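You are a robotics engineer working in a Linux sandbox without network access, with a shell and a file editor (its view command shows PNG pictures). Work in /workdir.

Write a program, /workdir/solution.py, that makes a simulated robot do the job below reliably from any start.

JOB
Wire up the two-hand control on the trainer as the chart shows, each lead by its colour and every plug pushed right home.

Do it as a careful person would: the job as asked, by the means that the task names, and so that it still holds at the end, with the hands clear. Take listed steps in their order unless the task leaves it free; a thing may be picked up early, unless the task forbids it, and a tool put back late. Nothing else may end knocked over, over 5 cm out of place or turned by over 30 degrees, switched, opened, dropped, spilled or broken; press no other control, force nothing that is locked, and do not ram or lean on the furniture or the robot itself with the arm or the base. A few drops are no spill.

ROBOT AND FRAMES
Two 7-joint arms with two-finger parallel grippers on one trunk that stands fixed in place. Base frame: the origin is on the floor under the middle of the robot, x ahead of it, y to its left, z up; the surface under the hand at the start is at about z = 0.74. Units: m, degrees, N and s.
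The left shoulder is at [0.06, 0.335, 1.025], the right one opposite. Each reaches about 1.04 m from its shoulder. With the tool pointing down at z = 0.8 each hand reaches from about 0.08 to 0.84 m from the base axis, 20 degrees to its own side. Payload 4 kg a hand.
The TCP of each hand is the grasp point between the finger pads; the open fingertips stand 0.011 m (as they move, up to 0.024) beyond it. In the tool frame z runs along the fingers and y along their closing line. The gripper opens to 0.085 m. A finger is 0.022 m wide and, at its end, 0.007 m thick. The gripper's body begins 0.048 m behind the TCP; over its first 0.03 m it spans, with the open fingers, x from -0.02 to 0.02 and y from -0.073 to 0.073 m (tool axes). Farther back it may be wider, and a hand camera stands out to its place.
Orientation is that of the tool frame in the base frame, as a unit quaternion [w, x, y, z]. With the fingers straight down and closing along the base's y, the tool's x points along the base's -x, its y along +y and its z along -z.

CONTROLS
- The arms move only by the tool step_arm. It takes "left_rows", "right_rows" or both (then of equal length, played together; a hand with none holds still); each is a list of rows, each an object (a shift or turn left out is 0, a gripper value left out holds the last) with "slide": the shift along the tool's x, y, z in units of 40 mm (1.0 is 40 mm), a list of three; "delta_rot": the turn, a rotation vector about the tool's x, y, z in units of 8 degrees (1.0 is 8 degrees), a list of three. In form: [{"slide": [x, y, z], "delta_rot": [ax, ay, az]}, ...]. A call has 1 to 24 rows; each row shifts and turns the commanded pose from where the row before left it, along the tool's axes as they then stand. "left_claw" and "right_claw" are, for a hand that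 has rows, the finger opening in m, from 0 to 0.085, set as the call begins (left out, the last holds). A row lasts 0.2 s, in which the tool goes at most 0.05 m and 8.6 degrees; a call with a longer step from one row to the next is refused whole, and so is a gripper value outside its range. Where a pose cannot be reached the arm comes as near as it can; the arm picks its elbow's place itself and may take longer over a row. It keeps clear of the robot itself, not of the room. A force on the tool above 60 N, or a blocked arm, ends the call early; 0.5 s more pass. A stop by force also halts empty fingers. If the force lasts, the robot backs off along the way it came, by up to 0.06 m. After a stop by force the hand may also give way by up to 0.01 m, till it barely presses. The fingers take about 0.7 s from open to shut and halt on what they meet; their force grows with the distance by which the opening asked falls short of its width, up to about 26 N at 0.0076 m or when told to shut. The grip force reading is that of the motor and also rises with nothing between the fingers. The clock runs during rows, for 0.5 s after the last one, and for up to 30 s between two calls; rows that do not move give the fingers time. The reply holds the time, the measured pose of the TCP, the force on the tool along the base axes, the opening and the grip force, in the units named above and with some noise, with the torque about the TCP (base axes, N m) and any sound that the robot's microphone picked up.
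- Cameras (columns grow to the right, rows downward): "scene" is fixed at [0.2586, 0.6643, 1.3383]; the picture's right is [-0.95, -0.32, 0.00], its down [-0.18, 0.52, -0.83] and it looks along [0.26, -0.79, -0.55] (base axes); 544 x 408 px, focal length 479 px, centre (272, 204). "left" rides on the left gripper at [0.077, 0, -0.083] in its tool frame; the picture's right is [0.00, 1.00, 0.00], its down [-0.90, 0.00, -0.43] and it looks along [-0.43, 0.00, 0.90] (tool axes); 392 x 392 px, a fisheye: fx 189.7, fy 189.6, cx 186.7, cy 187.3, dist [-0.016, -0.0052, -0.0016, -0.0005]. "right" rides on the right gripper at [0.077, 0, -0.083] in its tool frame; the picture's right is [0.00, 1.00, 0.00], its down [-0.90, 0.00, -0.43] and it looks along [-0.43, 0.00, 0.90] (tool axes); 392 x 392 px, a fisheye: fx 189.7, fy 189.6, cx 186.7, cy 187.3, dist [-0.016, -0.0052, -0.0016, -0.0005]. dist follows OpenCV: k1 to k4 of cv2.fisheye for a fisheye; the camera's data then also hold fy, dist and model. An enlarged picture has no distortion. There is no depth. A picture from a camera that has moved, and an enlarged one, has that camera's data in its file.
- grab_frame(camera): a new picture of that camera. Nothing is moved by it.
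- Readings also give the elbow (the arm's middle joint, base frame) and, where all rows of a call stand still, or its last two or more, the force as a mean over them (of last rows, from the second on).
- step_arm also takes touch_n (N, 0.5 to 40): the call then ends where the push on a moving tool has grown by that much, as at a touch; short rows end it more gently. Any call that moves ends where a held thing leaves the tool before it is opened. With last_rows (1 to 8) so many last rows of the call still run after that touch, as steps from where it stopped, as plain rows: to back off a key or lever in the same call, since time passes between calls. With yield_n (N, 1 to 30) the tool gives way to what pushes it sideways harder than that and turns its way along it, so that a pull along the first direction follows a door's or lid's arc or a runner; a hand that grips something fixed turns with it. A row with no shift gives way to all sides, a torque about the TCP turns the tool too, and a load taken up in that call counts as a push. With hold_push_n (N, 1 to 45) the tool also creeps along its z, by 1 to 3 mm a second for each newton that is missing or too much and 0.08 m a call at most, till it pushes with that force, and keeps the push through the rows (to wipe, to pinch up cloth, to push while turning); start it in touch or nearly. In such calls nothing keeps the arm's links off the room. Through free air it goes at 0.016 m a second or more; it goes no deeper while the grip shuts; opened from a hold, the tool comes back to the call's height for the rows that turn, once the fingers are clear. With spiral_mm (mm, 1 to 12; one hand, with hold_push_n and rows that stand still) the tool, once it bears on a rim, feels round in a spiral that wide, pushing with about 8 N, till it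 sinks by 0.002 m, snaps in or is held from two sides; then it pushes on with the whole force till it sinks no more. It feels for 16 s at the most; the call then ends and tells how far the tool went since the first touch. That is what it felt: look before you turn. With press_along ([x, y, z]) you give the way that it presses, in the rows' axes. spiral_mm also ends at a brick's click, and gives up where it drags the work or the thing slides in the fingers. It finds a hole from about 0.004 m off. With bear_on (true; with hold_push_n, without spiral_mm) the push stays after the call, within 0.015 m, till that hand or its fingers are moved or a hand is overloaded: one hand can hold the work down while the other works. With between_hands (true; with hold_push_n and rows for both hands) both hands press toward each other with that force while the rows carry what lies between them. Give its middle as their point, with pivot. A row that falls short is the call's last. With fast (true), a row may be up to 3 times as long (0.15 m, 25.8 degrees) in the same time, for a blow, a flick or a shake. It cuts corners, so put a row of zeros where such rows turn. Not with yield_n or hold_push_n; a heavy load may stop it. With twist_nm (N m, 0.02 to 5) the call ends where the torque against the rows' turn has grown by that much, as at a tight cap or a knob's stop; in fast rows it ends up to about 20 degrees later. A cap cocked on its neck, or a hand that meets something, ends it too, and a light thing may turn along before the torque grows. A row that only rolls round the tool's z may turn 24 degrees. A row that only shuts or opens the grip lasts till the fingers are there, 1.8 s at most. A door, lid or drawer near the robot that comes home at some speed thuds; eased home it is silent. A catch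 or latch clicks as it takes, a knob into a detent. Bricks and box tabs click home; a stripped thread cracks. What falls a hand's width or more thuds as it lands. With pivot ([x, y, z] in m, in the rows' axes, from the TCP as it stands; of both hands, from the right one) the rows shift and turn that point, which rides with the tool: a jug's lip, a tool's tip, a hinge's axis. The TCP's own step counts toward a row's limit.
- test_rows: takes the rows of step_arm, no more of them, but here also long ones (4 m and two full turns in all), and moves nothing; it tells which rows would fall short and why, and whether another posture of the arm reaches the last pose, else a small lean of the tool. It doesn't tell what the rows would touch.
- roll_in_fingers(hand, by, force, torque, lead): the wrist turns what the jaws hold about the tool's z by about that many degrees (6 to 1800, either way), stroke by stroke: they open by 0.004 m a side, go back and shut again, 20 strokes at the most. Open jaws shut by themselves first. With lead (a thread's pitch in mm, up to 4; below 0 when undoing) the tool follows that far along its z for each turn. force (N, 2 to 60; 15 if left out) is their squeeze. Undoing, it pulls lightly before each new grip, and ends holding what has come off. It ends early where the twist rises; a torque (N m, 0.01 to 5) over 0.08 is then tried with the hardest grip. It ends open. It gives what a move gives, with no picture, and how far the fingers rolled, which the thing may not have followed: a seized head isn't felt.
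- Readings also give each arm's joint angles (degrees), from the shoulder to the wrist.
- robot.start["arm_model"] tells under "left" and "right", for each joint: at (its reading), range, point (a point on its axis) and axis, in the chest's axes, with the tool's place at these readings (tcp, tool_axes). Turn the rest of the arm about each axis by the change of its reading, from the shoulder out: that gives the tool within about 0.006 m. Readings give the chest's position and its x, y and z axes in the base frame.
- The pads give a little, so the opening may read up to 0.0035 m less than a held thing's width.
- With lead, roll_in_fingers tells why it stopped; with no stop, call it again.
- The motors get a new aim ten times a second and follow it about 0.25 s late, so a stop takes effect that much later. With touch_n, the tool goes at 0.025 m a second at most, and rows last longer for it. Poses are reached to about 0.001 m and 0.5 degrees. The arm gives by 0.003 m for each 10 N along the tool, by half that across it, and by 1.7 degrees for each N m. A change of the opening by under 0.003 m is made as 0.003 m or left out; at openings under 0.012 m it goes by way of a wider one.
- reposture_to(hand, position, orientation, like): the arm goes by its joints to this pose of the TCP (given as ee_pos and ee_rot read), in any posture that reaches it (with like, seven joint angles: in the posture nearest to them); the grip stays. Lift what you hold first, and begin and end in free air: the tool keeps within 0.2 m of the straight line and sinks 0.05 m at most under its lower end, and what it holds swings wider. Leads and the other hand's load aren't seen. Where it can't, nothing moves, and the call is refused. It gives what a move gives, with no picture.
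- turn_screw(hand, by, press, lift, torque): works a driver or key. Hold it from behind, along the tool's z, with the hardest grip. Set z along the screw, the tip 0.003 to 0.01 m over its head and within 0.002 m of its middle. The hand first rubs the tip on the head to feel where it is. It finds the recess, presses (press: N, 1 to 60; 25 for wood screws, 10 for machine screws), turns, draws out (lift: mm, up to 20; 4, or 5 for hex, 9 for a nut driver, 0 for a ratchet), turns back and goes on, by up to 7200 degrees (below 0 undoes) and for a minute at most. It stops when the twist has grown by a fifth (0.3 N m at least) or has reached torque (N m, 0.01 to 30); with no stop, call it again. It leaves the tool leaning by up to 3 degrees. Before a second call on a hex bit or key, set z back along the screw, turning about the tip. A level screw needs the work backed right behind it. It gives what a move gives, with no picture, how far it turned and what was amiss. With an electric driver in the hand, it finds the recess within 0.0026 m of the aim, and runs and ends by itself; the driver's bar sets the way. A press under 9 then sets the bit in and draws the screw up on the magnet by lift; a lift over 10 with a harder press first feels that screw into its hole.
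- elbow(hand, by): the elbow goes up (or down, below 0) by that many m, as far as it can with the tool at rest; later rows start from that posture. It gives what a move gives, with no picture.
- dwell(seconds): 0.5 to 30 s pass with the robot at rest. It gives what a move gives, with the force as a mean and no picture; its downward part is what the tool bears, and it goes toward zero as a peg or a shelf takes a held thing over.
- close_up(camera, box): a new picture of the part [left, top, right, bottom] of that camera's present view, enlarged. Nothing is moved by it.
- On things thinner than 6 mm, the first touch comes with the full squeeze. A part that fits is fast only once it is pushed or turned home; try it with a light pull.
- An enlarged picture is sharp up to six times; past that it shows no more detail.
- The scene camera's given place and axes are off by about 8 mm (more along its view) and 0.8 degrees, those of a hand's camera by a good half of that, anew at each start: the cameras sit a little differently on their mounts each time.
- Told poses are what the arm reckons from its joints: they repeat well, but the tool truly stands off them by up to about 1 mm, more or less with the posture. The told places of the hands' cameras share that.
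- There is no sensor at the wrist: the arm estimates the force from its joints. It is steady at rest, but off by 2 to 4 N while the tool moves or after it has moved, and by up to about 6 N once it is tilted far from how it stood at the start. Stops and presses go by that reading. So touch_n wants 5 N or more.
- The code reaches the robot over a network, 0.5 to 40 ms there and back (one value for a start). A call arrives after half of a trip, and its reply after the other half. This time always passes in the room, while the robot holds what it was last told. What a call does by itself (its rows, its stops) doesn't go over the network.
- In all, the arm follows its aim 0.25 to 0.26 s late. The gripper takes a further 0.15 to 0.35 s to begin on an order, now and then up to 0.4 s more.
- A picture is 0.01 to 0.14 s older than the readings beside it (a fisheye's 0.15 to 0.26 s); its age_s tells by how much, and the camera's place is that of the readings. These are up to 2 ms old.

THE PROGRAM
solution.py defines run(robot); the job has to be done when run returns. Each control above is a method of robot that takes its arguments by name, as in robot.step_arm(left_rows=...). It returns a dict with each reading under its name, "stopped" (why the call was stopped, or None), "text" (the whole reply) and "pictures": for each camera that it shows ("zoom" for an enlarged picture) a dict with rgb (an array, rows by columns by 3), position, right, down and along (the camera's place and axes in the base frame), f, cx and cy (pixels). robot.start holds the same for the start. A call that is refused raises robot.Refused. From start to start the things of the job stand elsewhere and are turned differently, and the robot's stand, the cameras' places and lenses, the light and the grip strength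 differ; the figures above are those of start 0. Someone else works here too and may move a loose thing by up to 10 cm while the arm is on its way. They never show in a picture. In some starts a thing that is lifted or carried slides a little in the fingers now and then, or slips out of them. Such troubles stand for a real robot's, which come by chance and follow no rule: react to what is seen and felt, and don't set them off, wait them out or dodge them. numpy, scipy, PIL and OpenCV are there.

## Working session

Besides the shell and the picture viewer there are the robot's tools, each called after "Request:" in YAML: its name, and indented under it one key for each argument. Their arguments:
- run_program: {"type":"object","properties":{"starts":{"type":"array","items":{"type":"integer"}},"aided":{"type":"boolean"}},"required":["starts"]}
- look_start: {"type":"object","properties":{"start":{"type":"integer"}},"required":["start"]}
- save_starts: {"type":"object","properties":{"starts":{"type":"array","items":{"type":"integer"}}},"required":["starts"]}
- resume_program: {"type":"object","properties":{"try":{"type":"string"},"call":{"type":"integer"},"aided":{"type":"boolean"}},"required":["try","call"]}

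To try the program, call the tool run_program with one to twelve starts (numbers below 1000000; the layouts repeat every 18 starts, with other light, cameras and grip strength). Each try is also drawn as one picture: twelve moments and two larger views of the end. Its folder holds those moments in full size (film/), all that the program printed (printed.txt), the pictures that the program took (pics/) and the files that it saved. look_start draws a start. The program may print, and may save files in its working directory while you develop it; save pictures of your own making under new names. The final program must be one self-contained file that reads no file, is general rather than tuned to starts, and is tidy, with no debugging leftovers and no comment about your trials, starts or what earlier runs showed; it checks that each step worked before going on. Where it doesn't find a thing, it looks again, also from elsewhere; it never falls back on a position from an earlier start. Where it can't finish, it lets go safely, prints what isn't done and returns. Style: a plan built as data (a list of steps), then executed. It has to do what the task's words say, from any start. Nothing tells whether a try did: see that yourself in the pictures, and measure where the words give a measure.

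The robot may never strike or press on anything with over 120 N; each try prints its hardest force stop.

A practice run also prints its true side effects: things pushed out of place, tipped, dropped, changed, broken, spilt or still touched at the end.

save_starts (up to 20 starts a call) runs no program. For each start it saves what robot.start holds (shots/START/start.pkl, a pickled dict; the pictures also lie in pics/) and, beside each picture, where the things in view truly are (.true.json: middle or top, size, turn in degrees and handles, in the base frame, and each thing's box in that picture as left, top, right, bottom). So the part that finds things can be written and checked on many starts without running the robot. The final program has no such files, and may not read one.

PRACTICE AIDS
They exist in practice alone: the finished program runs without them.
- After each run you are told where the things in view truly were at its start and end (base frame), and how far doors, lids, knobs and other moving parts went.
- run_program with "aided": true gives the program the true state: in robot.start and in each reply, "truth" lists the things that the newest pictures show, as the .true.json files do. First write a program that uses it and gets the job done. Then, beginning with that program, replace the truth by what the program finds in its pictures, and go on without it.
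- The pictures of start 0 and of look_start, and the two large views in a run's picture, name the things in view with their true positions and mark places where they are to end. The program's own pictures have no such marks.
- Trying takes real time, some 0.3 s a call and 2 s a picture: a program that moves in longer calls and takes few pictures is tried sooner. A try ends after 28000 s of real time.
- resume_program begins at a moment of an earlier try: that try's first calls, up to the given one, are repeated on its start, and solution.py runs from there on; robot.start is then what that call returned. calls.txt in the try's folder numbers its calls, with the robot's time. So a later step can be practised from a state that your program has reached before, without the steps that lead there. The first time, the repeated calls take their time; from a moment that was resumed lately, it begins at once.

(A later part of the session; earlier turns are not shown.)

Request:
run_program:
  starts: [1017,1018,1019,1020,1021,1022,1023,1024,1025]

```text
start 1017: the program ran to its end; ended at 476 s after 340 calls; force stops 0; side effects: none; picture: runs/033_start1017/film.png
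truly, at the start (base frame, m): red patch lead middle [0.382, 0.308, 0.743]; red patch plug middle [0.472, 0.312, 0.746], turned -61.0 degrees; red patch plug middle [0.434, 0.382, 0.746], turned -61.0 degrees; black patch lead middle [0.208, 0.071, 0.742]; black patch plug middle [0.32, 0.151, 0.746], turned -101.0 degrees; black patch plug middle [0.281, -0.046, 0.746], turned -101.0 degrees; yellow patch lead middle [0.34, -0.306, 0.743]; yellow patch plug middle [0.429, -0.321, 0.746], turned -73.0 degrees; yellow patch plug middle [0.406, -0.244, 0.746], turned -73.0 degrees; blue patch lead middle [0.297, -0.097, 0.743]; blue patch plug middle [0.381, -0.089, 0.746], turned -63.0 degrees; blue patch plug middle [0.355, -0.035, 0.746], turned -63.0 degrees; left trainer key middle [0.475, 0.178, 0.822], slid to -0.0 (shut 0.0, open 0.004); right trainer key middle [0.475, -0.117, 0.822], slid to -0.0 (shut 0.0, open 0.004); wiring chart middle [0.631, -0.02, 0.873], turned -93.0 degrees
truly, at the end (base frame, m): red patch lead middle [0.33, 0.152, 0.77]; red patch plug middle [0.407, 0.092, 0.78], turned -90.0 degrees; red patch plug middle [0.407, 0.214, 0.78], turned -90.0 degrees; black patch lead middle [0.319, 0.031, 0.762]; black patch plug middle [0.407, 0.142, 0.78], turned -90.0 degrees; black patch plug middle [0.407, -0.081, 0.78], turned -90.0 degrees; yellow patch lead middle [0.331, -0.092, 0.768]; yellow patch plug middle [0.407, -0.153, 0.78], turned -90.0 degrees; yellow patch plug middle [0.407, -0.032, 0.78], turned -90.0 degrees; blue patch lead middle [0.328, 0.031, 0.771]; blue patch plug middle [0.407, 0.004, 0.78], turned -90.0 degrees; blue patch plug middle [0.407, 0.056, 0.78], turned -90.0 degrees; left trainer key middle [0.475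, 0.178, 0.822], slid to -0.0 (shut 0.0, open 0.004); right trainer key middle [0.475, -0.117, 0.822], slid to -0.0 (shut 0.0, open 0.004); wiring chart middle [0.631, -0.02, 0.873], turned -93.0 degrees
truly, parts that move: left trainer key slides from 0 (shut) to 4 (open) mm: -0 at the start, -0 to -0 on the way, -0 at the end; right trainer key slides from 0 (shut) to 4 (open) mm: -0 at the start, -0 to -0 on the way, -0 at the end

start 1018: the program ran to its end; ended at 507 s after 365 calls; force stops 0; side effects: none; picture: runs/033_start1018/film.png
truly, at the start (base frame, m): red patch lead middle [0.387, 0.211, 0.743]; red patch plug middle [0.477, 0.209, 0.746], turned -65.0 degrees; red patch plug middle [0.444, 0.281, 0.746], turned -65.0 degrees; black patch lead middle [0.388, 0.051, 0.743]; black patch plug middle [0.481, 0.152, 0.746], turned -89.0 degrees; black patch plug middle [0.483, -0.048, 0.746], turned -89.0 degrees; yellow patch lead middle [0.446, -0.253, 0.743]; yellow patch plug middle [0.494, -0.329, 0.746], turned -122.0 degrees; yellow patch plug middle [0.536, -0.261, 0.746], turned -122.0 degrees; blue patch lead middle [0.398, -0.132, 0.743]; blue patch plug middle [0.469, -0.177, 0.746], turned -101.0 degrees; blue patch plug middle [0.481, -0.118, 0.746], turned -101.0 degrees; right trainer key middle [0.625, -0.167, 0.822], slid to -0.0 (shut 0.0, open 0.004); left trainer key middle [0.625, 0.128, 0.822], slid to -0.0 (shut 0.0, open 0.004)
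truly, at the end (base frame, m): red patch lead middle [0.48, 0.102, 0.77]; red patch plug middle [0.557, 0.042, 0.78], turned -90.0 degrees; red patch plug middle [0.557, 0.164, 0.78], turned -90.0 degrees; black patch lead middle [0.469, -0.019, 0.763]; black patch plug middle [0.557, 0.092, 0.78], turned -90.0 degrees; black patch plug middle [0.557, -0.131, 0.78], turned -90.0 degrees; yellow patch lead middle [0.481, -0.142, 0.768]; yellow patch plug middle [0.557, -0.203, 0.78], turned -90.0 degrees; yellow patch plug middle [0.557, -0.082, 0.78], turned -90.0 degrees; blue patch lead middle [0.478, -0.019, 0.77]; blue patch plug middle [0.557, -0.046, 0.78], turned -90.0 degrees; blue patch plug middle [0.557, 0.006, 0.78], turned -90.0 degrees; right trainer key middle [0.625, -0.167, 0.822], slid to -0.0 (shut 0.0, open 0.004); left trainer key middle [0.625, 0.128, 0.822], slid to -0.0 (shut 0.0, open 0.004)
truly, parts that move: right trainer key slides from 0 (shut) to 4 (open) mm: -0 at the start, -0 to -0 on the way, -0 at the end; left trainer key slides from 0 (shut) to 4 (open) mm: -0 at the start, -0 to -0 on the way, -0 at the end

start 1019: the program ran to its end; ended at 463 s after 344 calls; force stops 0; side effects: none; picture: runs/033_start1019/film.png
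truly, at the start (base frame, m): red patch lead middle [0.36, 0.292, 0.743]; red patch plug middle [0.449, 0.28, 0.746], turned -71.0 degrees; red patch plug middle [0.424, 0.355, 0.746], turned -71.0 degrees; black patch lead middle [0.265, 0.113, 0.742]; black patch plug middle [0.387, 0.176, 0.746], turned -109.0 degrees; black patch plug middle [0.321, -0.012, 0.746], turned -109.0 degrees; yellow patch lead middle [0.406, -0.26, 0.743]; yellow patch plug middle [0.466, -0.327, 0.746], turned -112.0 degrees; yellow patch plug middle [0.496, -0.253, 0.746], turned -112.0 degrees; blue patch lead middle [0.345, -0.027, 0.745]; blue patch plug middle [0.395, -0.048, 0.746], turned -119.0 degrees; blue patch plug middle [0.424, 0.004, 0.746], turned -119.0 degrees; left trainer key middle [0.525, 0.178, 0.822], slid to -0.0 (shut 0.0, open 0.004); right trainer key middle [0.525, -0.117, 0.822], slid to -0.0 (shut 0.0, open 0.004); wiring chart middle [0.741, 0.066, 0.873], turned -86.0 degrees
truly, at the end (base frame, m): red patch lead middle [0.38, 0.152, 0.77]; red patch plug middle [0.457, 0.092, 0.78], turned -90.0 degrees; red patch plug middle [0.457, 0.214, 0.78], turned -90.0 degrees; black patch lead middle [0.369, 0.031, 0.763]; black patch plug middle [0.457, 0.142, 0.78], turned -90.0 degrees; black patch plug middle [0.457, -0.081, 0.78], turned -90.0 degrees; yellow patch lead middle [0.381, -0.092, 0.768]; yellow patch plug middle [0.457, -0.153, 0.78], turned -90.0 degrees; yellow patch plug middle [0.457, -0.032, 0.78], turned -90.0 degrees; blue patch lead middle [0.404, -0.006, 0.77]; blue patch plug middle [0.457, 0.004, 0.78], turned -90.0 degrees; blue patch plug middle [0.457, 0.056, 0.78], turned -90.0 degrees; left trainer key middle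 [0.525, 0.178, 0.822], slid to -0.0 (shut 0.0, open 0.004); right trainer key middle [0.525, -0.117, 0.822], slid to -0.0 (shut 0.0, open 0.004); wiring chart middle [0.741, 0.066, 0.873], turned -86.0 degrees
truly, parts that move: left trainer key slides from 0 (shut) to 4 (open) mm: -0 at the start, -0 to -0 on the way, -0 at the end; right trainer key slides from 0 (shut) to 4 (open) mm: -0 at the start, -0 to -0 on the way, -0 at the end

start 1020: the program ran to its end; ended at 503 s after 366 calls; force stops 0; side effects: none; picture: runs/033_start1020/film.png
truly, at the start (base frame, m): red patch lead middle [0.55, 0.399, 0.743]; red patch plug middle [0.638, 0.379, 0.746], turned -77.0 degrees; red patch plug middle [0.62, 0.456, 0.746], turned -77.0 degrees; black patch lead middle [0.429, 0.184, 0.743]; black patch plug middle [0.518, 0.288, 0.746], turned -87.0 degrees; black patch plug middle [0.528, 0.088, 0.746], turned -87.0 degrees; yellow patch lead middle [0.563, -0.175, 0.743]; yellow patch plug middle [0.616, -0.248, 0.746], turned -118.0 degrees; yellow patch plug middle [0.653, -0.178, 0.746], turned -118.0 degrees; blue patch lead middle [0.48, 0.004, 0.743]; blue patch plug middle [0.534, -0.061, 0.746], turned -120.0 degrees; blue patch plug middle [0.563, -0.009, 0.746], turned -120.0 degrees; right trainer key middle [0.675, -0.067, 0.822], slid to -0.0 (shut 0.0, open 0.004); left trainer key middle [0.675, 0.227, 0.822], slid to -0.0 (shut 0.0, open 0.004)
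truly, at the end (base frame, m): red patch lead middle [0.53, 0.202, 0.769]; red patch plug middle [0.607, 0.142, 0.78], turned -90.0 degrees; red patch plug middle [0.607, 0.264, 0.78], turned -90.0 degrees; black patch lead middle [0.519, 0.081, 0.762]; black patch plug middle [0.607, 0.192, 0.78], turned -90.0 degrees; black patch plug middle [0.607, -0.031, 0.78], turned -90.0 degrees; yellow patch lead middle [0.531, -0.042, 0.767]; yellow patch plug middle [0.607, -0.103, 0.78], turned -90.0 degrees; yellow patch plug middle [0.607, 0.018, 0.78], turned -90.0 degrees; blue patch lead middle [0.528, 0.081, 0.77]; blue patch plug middle [0.607, 0.054, 0.78], turned -90.0 degrees; blue patch plug middle [0.607, 0.106, 0.78], turned -90.0 degrees; left trainer key middle [0.675, 0.227, 0.822], slid to -0.0 (shut 0.0, open 0.004); right trainer key middle [0.675, -0.067, 0.822], slid to -0.0 (shut 0.0, open 0.004)
truly, parts that move: right trainer key slides from 0 (shut) to 4 (open) mm: -0 at the start, -0 to -0 on the way, -0 at the end; left trainer key slides from 0 (shut) to 4 (open) mm: -0 at the start, -0 to -0 on the way, -0 at the end

start 1021: the program ran to its end; ended at 472 s after 341 calls; force stops 0; side effects: none; picture: runs/033_start1021/film.png
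truly, at the start (base frame, m): red patch lead middle [0.403, 0.299, 0.743]; red patch plug middle [0.474, 0.245, 0.746], turned -101.0 degrees; red patch plug middle [0.49, 0.323, 0.746], turned -101.0 degrees; black patch lead middle [0.355, 0.086, 0.743]; black patch plug middle [0.464, 0.17, 0.746], turned -99.0 degrees; black patch plug middle [0.433, -0.028, 0.746], turned -99.0 degrees; yellow patch lead middle [0.374, -0.236, 0.743]; yellow patch plug middle [0.441, -0.295, 0.746], turned -106.0 degrees; yellow patch plug middle [0.463, -0.218, 0.746], turned -106.0 degrees; blue patch lead middle [0.336, -0.123, 0.743]; blue patch plug middle [0.419, -0.143, 0.746], turned -83.0 degrees; blue patch plug middle [0.411, -0.084, 0.746], turned -83.0 degrees; left trainer key middle [0.575, 0.177, 0.822], slid to -0.0 (shut 0.0, open 0.004); right trainer key middle [0.575, -0.118, 0.822], slid to -0.0 (shut 0.0, open 0.004); wiring chart middle [0.721, -0.08, 0.873], turned -88.0 degrees
truly, at the end (base frame, m): red patch lead middle [0.43, 0.152, 0.77]; red patch plug middle [0.507, 0.092, 0.78], turned -90.0 degrees; red patch plug middle [0.507, 0.213, 0.78], turned -90.0 degrees; black patch lead middle [0.419, 0.031, 0.763]; black patch plug middle [0.507, 0.141, 0.78], turned -90.0 degrees; black patch plug middle [0.507, -0.082, 0.78], turned -90.0 degrees; yellow patch lead middle [0.431, -0.092, 0.768]; yellow patch plug middle [0.507, -0.154, 0.78], turned -90.0 degrees; yellow patch plug middle [0.507, -0.032, 0.78], turned -90.0 degrees; blue patch lead middle [0.428, 0.031, 0.77]; blue patch plug middle [0.507, 0.004, 0.78], turned -90.0 degrees; blue patch plug middle [0.507, 0.056, 0.78], turned -90.0 degrees; left trainer key middle [0.575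, 0.177, 0.822], slid to -0.0 (shut 0.0, open 0.004); right trainer key middle [0.575, -0.118, 0.822], slid to -0.0 (shut 0.0, open 0.004); wiring chart middle [0.721, -0.08, 0.873], turned -88.0 degrees
truly, parts that move: left trainer key slides from 0 (shut) to 4 (open) mm: -0 at the start, -0 to -0 on the way, -0 at the end; right trainer key slides from 0 (shut) to 4 (open) mm: -0 at the start, -0 to -0 on the way, -0 at the end

start 1022: the program ran to its end; ended at 480 s after 357 calls; force stops 0; side effects: none; picture: runs/033_start1022/film.png
truly, at the start (base frame, m): red patch lead middle [0.269, 0.298, 0.743]; red patch plug middle [0.352, 0.264, 0.746], turned -85.0 degrees; red patch plug middle [0.346, 0.344, 0.746], turned -85.0 degrees; black patch lead middle [0.311, 0.054, 0.743]; black patch plug middle [0.379, 0.173, 0.746], turned -76.0 degrees; black patch plug middle [0.426, -0.021, 0.746], turned -76.0 degrees; yellow patch lead middle [0.408, -0.228, 0.743]; yellow patch plug middle [0.458, -0.303, 0.746], turned -119.0 degrees; yellow patch plug middle [0.498, -0.233, 0.746], turned -119.0 degrees; blue patch lead middle [0.324, -0.136, 0.743]; blue patch plug middle [0.406, -0.159, 0.746], turned -85.0 degrees; blue patch plug middle [0.401, -0.099, 0.746], turned -85.0 degrees; right trainer key middle [0.525, -0.118, 0.822], slid to -0.0 (shut 0.0, open 0.004); left trainer key middle [0.525, 0.177, 0.822], slid to -0.0 (shut 0.0, open 0.004); wiring chart middle [0.676, 0.006, 0.873], turned -94.0 degrees
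truly, at the end (base frame, m): red patch lead middle [0.38, 0.152, 0.77]; red patch plug middle [0.457, 0.092, 0.78], turned -90.0 degrees; red patch plug middle [0.457, 0.214, 0.78], turned -90.0 degrees; black patch lead middle [0.369, 0.031, 0.763]; black patch plug middle [0.457, 0.141, 0.78], turned -90.0 degrees; black patch plug middle [0.457, -0.082, 0.78], turned -90.0 degrees; yellow patch lead middle [0.381, -0.092, 0.768]; yellow patch plug middle [0.457, -0.154, 0.78], turned -90.0 degrees; yellow patch plug middle [0.457, -0.032, 0.78], turned -90.0 degrees; blue patch lead middle [0.378, 0.031, 0.77]; blue patch plug middle [0.457, 0.004, 0.78], turned -90.0 degrees; blue patch plug middle [0.457, 0.056, 0.78], turned -90.0 degrees; left trainer key middle [0.525, 0.177, 0.822], slid to -0.0 (shut 0.0, open 0.004); right trainer key middle [0.525, -0.118, 0.822], slid to -0.0 (shut 0.0, open 0.004); wiring chart middle [0.676, 0.006, 0.873], turned -94.0 degrees
truly, parts that move: right trainer key slides from 0 (shut) to 4 (open) mm: -0 at the start, -0 to -0 on the way, -0 at the end; left trainer key slides from 0 (shut) to 4 (open) mm: -0 at the start, -0 to -0 on the way, -0 at the end

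start 1023: the program ran to its end; ended at 457 s after 341 calls; force stops 0; side effects: none; picture: runs/033_start1023/film.png
truly, at the start (base frame, m): red patch lead middle [0.281, 0.239, 0.742]; red patch plug middle [0.352, 0.183, 0.746], turned -102.0 degrees; red patch plug middle [0.368, 0.262, 0.746], turned -102.0 degrees; black patch lead middle [0.329, 0.06, 0.743]; black patch plug middle [0.432, 0.15, 0.746], turned -96.0 degrees; black patch plug middle [0.413, -0.049, 0.746], turned -96.0 degrees; yellow patch lead middle [0.413, -0.297, 0.743]; yellow patch plug middle [0.503, -0.304, 0.746], turned -68.0 degrees; yellow patch plug middle [0.473, -0.23, 0.746], turned -68.0 degrees; blue patch lead middle [0.308, -0.139, 0.743]; blue patch plug middle [0.385, -0.174, 0.746], turned -93.0 degrees; blue patch plug middle [0.389, -0.114, 0.746], turned -93.0 degrees; right trainer key middle [0.575, -0.167, 0.822], slid to -0.0 (shut 0.0, open 0.004); left trainer key middle [0.575, 0.128, 0.822], slid to -0.0 (shut 0.0, open 0.004); wiring chart middle [0.768, -0.062, 0.873], turned -82.0 degrees
truly, at the end (base frame, m): red patch lead middle [0.43, 0.102, 0.769]; red patch plug middle [0.507, 0.042, 0.78], turned -90.0 degrees; red patch plug middle [0.507, 0.164, 0.78], turned -90.0 degrees; black patch lead middle [0.419, -0.019, 0.762]; black patch plug middle [0.507, 0.092, 0.78], turned -90.0 degrees; black patch plug middle [0.507, -0.131, 0.78], turned -90.0 degrees; yellow patch lead middle [0.431, -0.142, 0.767]; yellow patch plug middle [0.507, -0.203, 0.78], turned -90.0 degrees; yellow patch plug middle [0.507, -0.082, 0.78], turned -90.0 degrees; blue patch lead middle [0.428, -0.019, 0.769]; blue patch plug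 middle [0.507, -0.046, 0.779], turned -90.0 degrees; blue patch plug middle [0.507, 0.006, 0.78], turned -90.0 degrees; right trainer key middle [0.575, -0.167, 0.822], slid to -0.0 (shut 0.0, open 0.004); left trainer key middle [0.575, 0.128, 0.822], slid to -0.0 (shut 0.0, open 0.004); wiring chart middle [0.768, -0.062, 0.873], turned -82.0 degrees
truly, parts that move: right trainer key slides from 0 (shut) to 4 (open) mm: -0 at the start, -0 to -0 on the way, -0 at the end; left trainer key slides from 0 (shut) to 4 (open) mm: -0 at the start, -0 to -0 on the way, -0 at the end

start 1024: the program ran to its end; ended at 484 s after 349 calls; force stops 0; side effects: none; picture: runs/033_start1024/film.png
truly, at the start (base frame, m): red patch lead middle [0.42, 0.115, 0.743]; red patch plug middle [0.5, 0.075, 0.746], turned -90.0 degrees; red patch plug middle [0.5, 0.155, 0.746], turned -90.0 degrees; black patch lead middle [0.37, -0.08, 0.742]; black patch plug middle [0.406, 0.052, 0.746], turned -62.0 degrees; black patch plug middle [0.5, -0.125, 0.746], turned -62.0 degrees; yellow patch lead middle [0.551, -0.363, 0.743]; yellow patch plug middle [0.592, -0.444, 0.746], turned -127.0 degrees; yellow patch plug middle [0.64, -0.38, 0.746], turned -127.0 degrees; blue patch lead middle [0.434, -0.25, 0.743]; blue patch plug middle [0.509, -0.291, 0.746], turned -98.0 degrees; blue patch plug middle [0.517, -0.231, 0.746], turned -98.0 degrees; right trainer key middle [0.625, -0.217, 0.822], slid to -0.0 (shut 0.0, open 0.004); left trainer key middle [0.625, 0.078, 0.822], slid to -0.0 (shut 0.0, open 0.004); wiring chart middle [0.793, -0.088, 0.873], turned -91.0 degrees
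truly, at the end (base frame, m): red patch lead middle [0.48, 0.052, 0.77]; red patch plug middle [0.557, -0.008, 0.78], turned -90.0 degrees; red patch plug middle [0.557, 0.114, 0.78], turned -90.0 degrees; black patch lead middle [0.469, -0.069, 0.763]; black patch plug middle [0.557, 0.042, 0.78], turned -90.0 degrees; black patch plug middle [0.557, -0.181, 0.78], turned -90.0 degrees; yellow patch lead middle [0.481, -0.192, 0.768]; yellow patch plug middle [0.557, -0.253, 0.78], turned -90.0 degrees; yellow patch plug middle [0.557, -0.132, 0.78], turned -90.0 degrees; blue patch lead middle [0.479, -0.069, 0.77]; blue patch plug middle [0.557, -0.096, 0.78], turned -90.0 degrees; blue patch plug middle [0.557, -0.044, 0.78], turned -90.0 degrees; right trainer key middle [0.625, -0.217, 0.822], slid to -0.0 (shut 0.0, open 0.004); left trainer key middle [0.625, 0.078, 0.822], slid to -0.0 (shut 0.0, open 0.004); wiring chart middle [0.793, -0.088, 0.873], turned -91.0 degrees
truly, parts that move: right trainer key slides from 0 (shut) to 4 (open) mm: -0 at the start, -0 to -0 on the way, -0 at the end; left trainer key slides from 0 (shut) to 4 (open) mm: -0 at the start, -0 to -0 on the way, -0 at the end

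start 1025: the program ran to its end; ended at 498 s after 348 calls; force stops 0; side effects: none; picture: runs/033_start1025/film.png
truly, at the start (base frame, m): red patch lead middle [0.419, 0.246, 0.743]; red patch plug middle [0.506, 0.225, 0.746], turned -78.0 degrees; red patch plug middle [0.489, 0.303, 0.746], turned -78.0 degrees; black patch lead middle [0.254, -0.077, 0.742]; black patch plug middle [0.301, 0.052, 0.746], turned -66.0 degrees; black patch plug middle [0.381, -0.131, 0.746], turned -66.0 degrees; yellow patch lead middle [0.259, -0.351, 0.743]; yellow patch plug middle [0.34, -0.391, 0.746], turned -90.0 degrees; yellow patch plug middle [0.34, -0.311, 0.746], turned -90.0 degrees; blue patch lead middle [0.318, -0.255, 0.743]; blue patch plug middle [0.402, -0.271, 0.746], turned -80.0 degrees; blue patch plug middle [0.391, -0.212, 0.746], turned -80.0 degrees; left trainer key middle [0.525, 0.078, 0.822], slid to -0.0 (shut 0.0, open 0.004); right trainer key middle [0.525, -0.217, 0.822], slid to -0.0 (shut 0.0, open 0.004); wiring chart middle [0.745, -0.159, 0.873], turned -102.0 degrees
truly, at the end (base frame, m): red patch lead middle [0.381, 0.052, 0.769]; red patch plug middle [0.457, -0.008, 0.78], turned -90.0 degrees; red patch plug middle [0.457, 0.114, 0.78], turned -90.0 degrees; black patch lead middle [0.369, -0.069, 0.763]; black patch plug middle [0.457, 0.042, 0.78], turned -90.0 degrees; black patch plug middle [0.457, -0.181, 0.78], turned -90.0 degrees; yellow patch lead middle [0.381, -0.192, 0.768]; yellow patch plug middle [0.457, -0.253, 0.78], turned -90.0 degrees; yellow patch plug middle [0.457, -0.132, 0.78], turned -90.0 degrees; blue patch lead middle [0.378, -0.069, 0.77]; blue patch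 plug middle [0.457, -0.096, 0.78], turned -90.0 degrees; blue patch plug middle [0.457, -0.044, 0.78], turned -90.0 degrees; right trainer key middle [0.525, -0.217, 0.822], slid to -0.0 (shut 0.0, open 0.004); left trainer key middle [0.525, 0.078, 0.822], slid to -0.0 (shut 0.0, open 0.004); wiring chart middle [0.745, -0.159, 0.873], turned -102.0 degrees
truly, parts that move: left trainer key slides from 0 (shut) to 4 (open) mm: -0 at the start, -0 to -0 on the way, -0 at the end; right trainer key slides from 0 (shut) to 4 (open) mm: -0 at the start, -0 to -0 on the way, -0 at the end
```

```bash
cd /workdir && for d in runs/032_start* runs/033_start*; do echo "$d: printed $(wc -c < $d/printed.txt) bytes, calls $(wc -l < $d/calls.txt)"; done; echo; cat runs/033_start1017/printed.txt; ls runs/033_start1023 runs/033_start1023/film; ls runs/033_start1023/pics | head -30; md5sum solution.py; grep -nE "open\(|pickle|imwrite|truth|np\.load|import " solution.py
```

```text
runs/032_start1008: printed 0 bytes, calls 338
runs/032_start1009: printed 0 bytes, calls 351
runs/032_start1010: printed 0 bytes, calls 358
runs/032_start1011: printed 0 bytes, calls 343
runs/032_start1012: printed 0 bytes, calls 345
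runs/032_start1013: printed 0 bytes, calls 373
runs/032_start1014: printed 0 bytes, calls 348
runs/032_start1015: printed 0 bytes, calls 352
runs/032_start1016: printed 0 bytes, calls 368
runs/033_start1017: printed 0 bytes, calls 340
runs/033_start1018: printed 0 bytes, calls 365
runs/033_start1019: printed 0 bytes, calls 344
runs/033_start1020: printed 0 bytes, calls 366
runs/033_start1021: printed 0 bytes, calls 341
runs/033_start1022: printed 0 bytes, calls 357
runs/033_start1023: printed 0 bytes, calls 341
runs/033_start1024: printed 0 bytes, calls 349
runs/033_start1025: printed 0 bytes, calls 348

runs/033_start1023:
calls.txt
film
film.png
pics
printed.txt
solution.py

runs/033_start1023/film:
00_0s.png
01_25s.png
02_49s.png
03_74s.png
04_98s.png
05_128s.png
06_153s.png
07_194s.png
08_244s.png
09_304s.png
10_379s.png
11_457s.png
000_left.json
000_left.png
000_right.json
000_right.png
000_scene.json
000_scene.png
006_right.json
006_right.png
010_right.json
010_right.png
013_right.json
013_right.png
017_right.json
017_right.png
020_right.json
020_right.png
023_right.json
023_right.png
028_left.json
028_left.png
032_left.json
032_left.png
035_left.json
035_left.png
039_left.json
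039_left.png
042_left.json
042_left.png
045_left.json
045_left.png
5151275ce5686b38fffdf38c90f07b18  solution.py
10:import itertools
11:from collections import namedtuple
12:from contextlib import suppress
14:import cv2
15:import numpy as np
16:from scipy import ndimage
17:from scipy.optimize import least_squares
18:from scipy.spatial.transform import Rotation
```

View /workdir/runs/033_start1023/film.png

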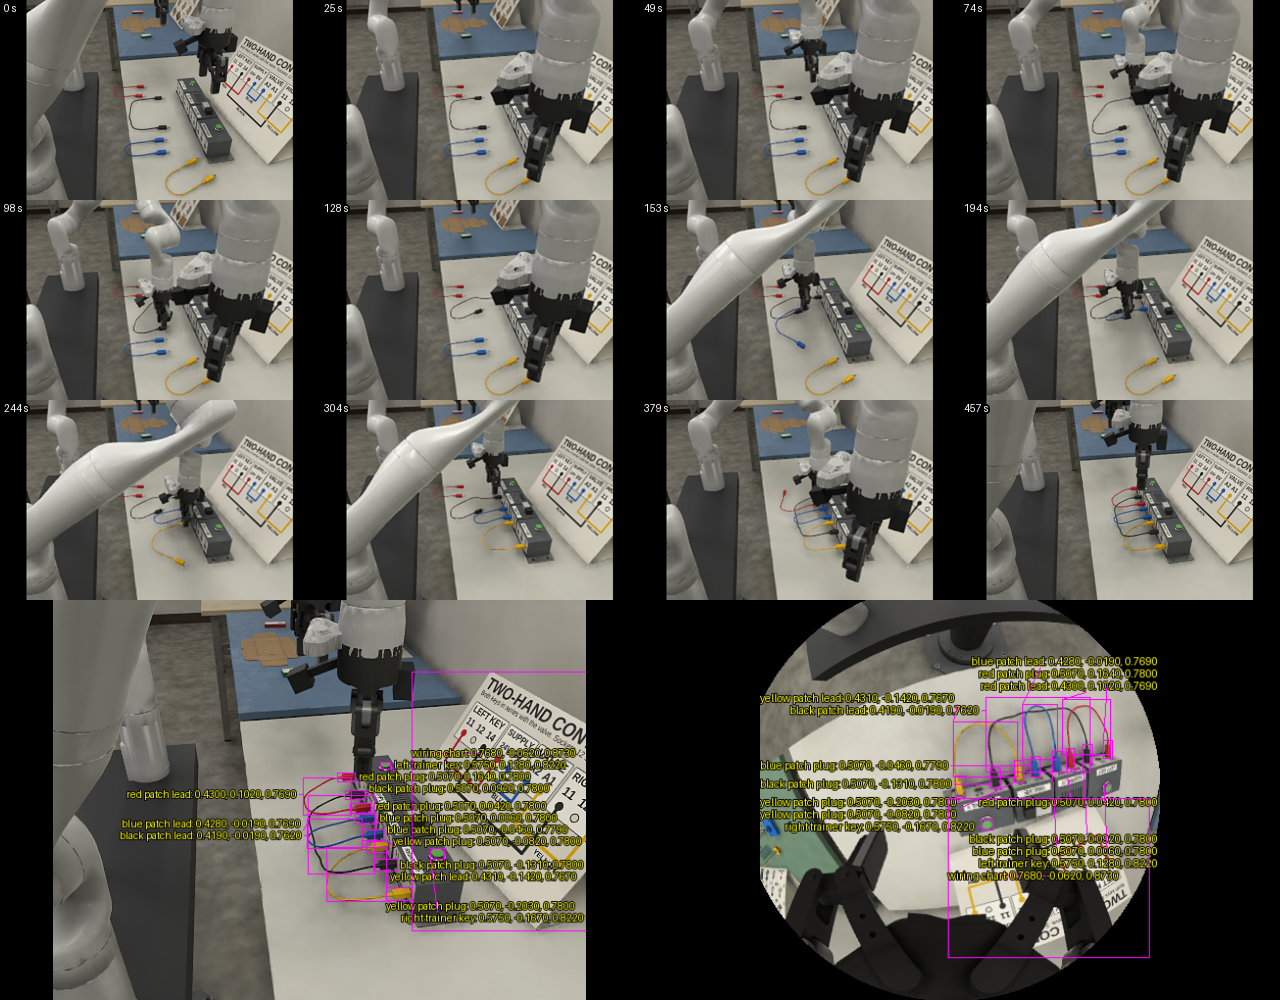

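View /workdir/runs/033_start1019/film.png

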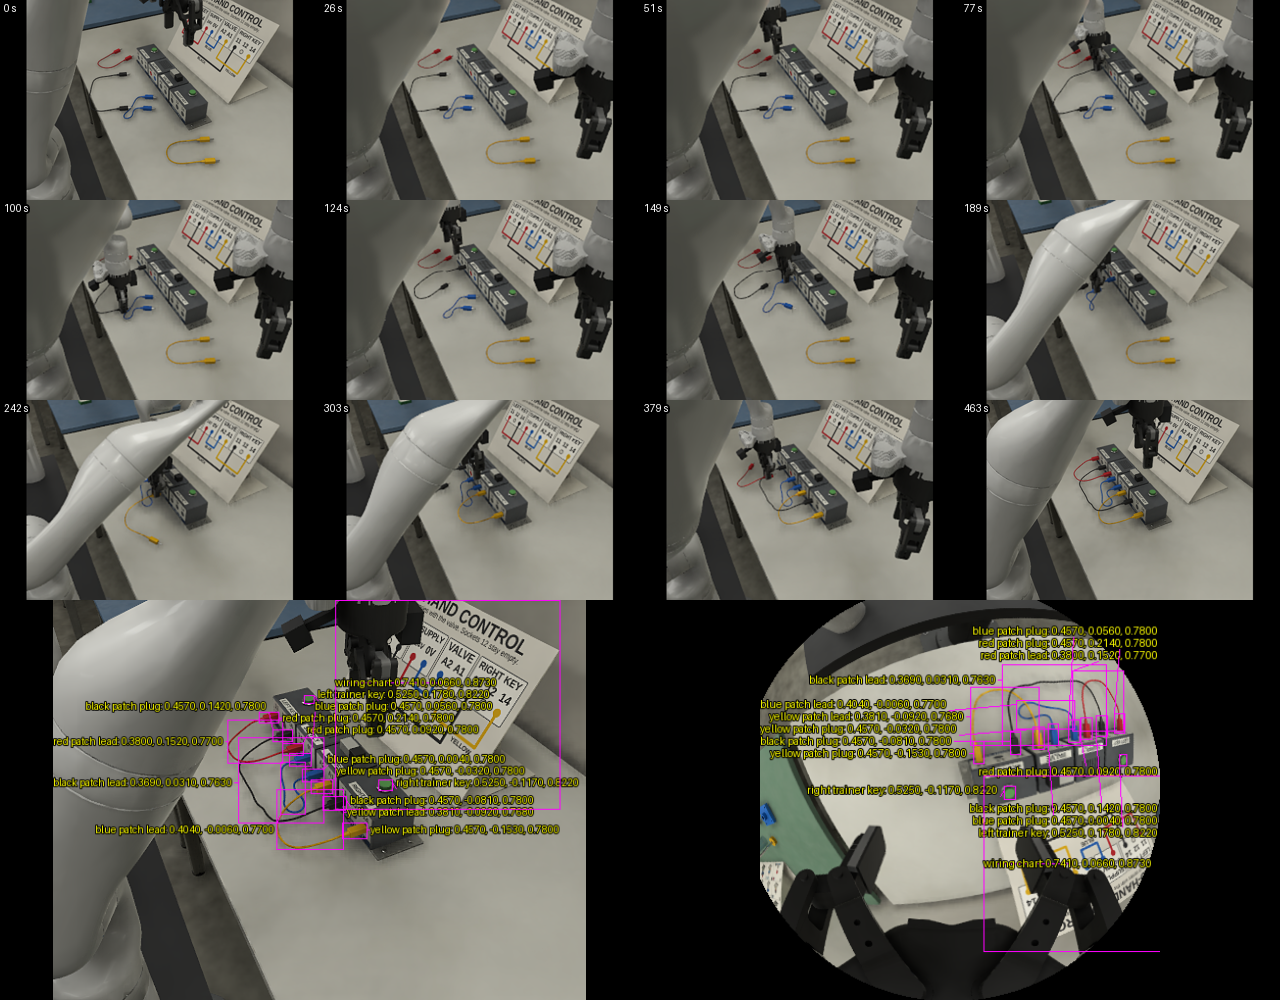

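```bash
cd /workdir && ls runs/033_start1019/pics | grep png | tail -8; tail -12 runs/033_start1019/calls.txt | cut -c1-220; ls runs/033_start1019/film
```

```text
361_zoom.png
364_zoom.png
367_zoom.png
370_zoom.png
374_zoom.png
377_zoom.png
381_zoom.png
384_zoom.png
333 447.4 s test_rows
334 448.7 s step_arm
335 448.7 s close_up
336 453.3 s step_arm
337 453.3 s test_rows
338 456.8 s step_arm
339 456.9 s close_up
340 457.0 s test_rows
341 458.5 s step_arm
342 458.5 s close_up
343 460.9 s step_arm
344 463.4 s step_arm
00_0s.png
01_26s.png
02_51s.png
03_77s.png
04_100s.png
05_124s.png
06_149s.png
07_189s.png
08_242s.png
09_303s.png
10_379s.png
11_463s.png
```

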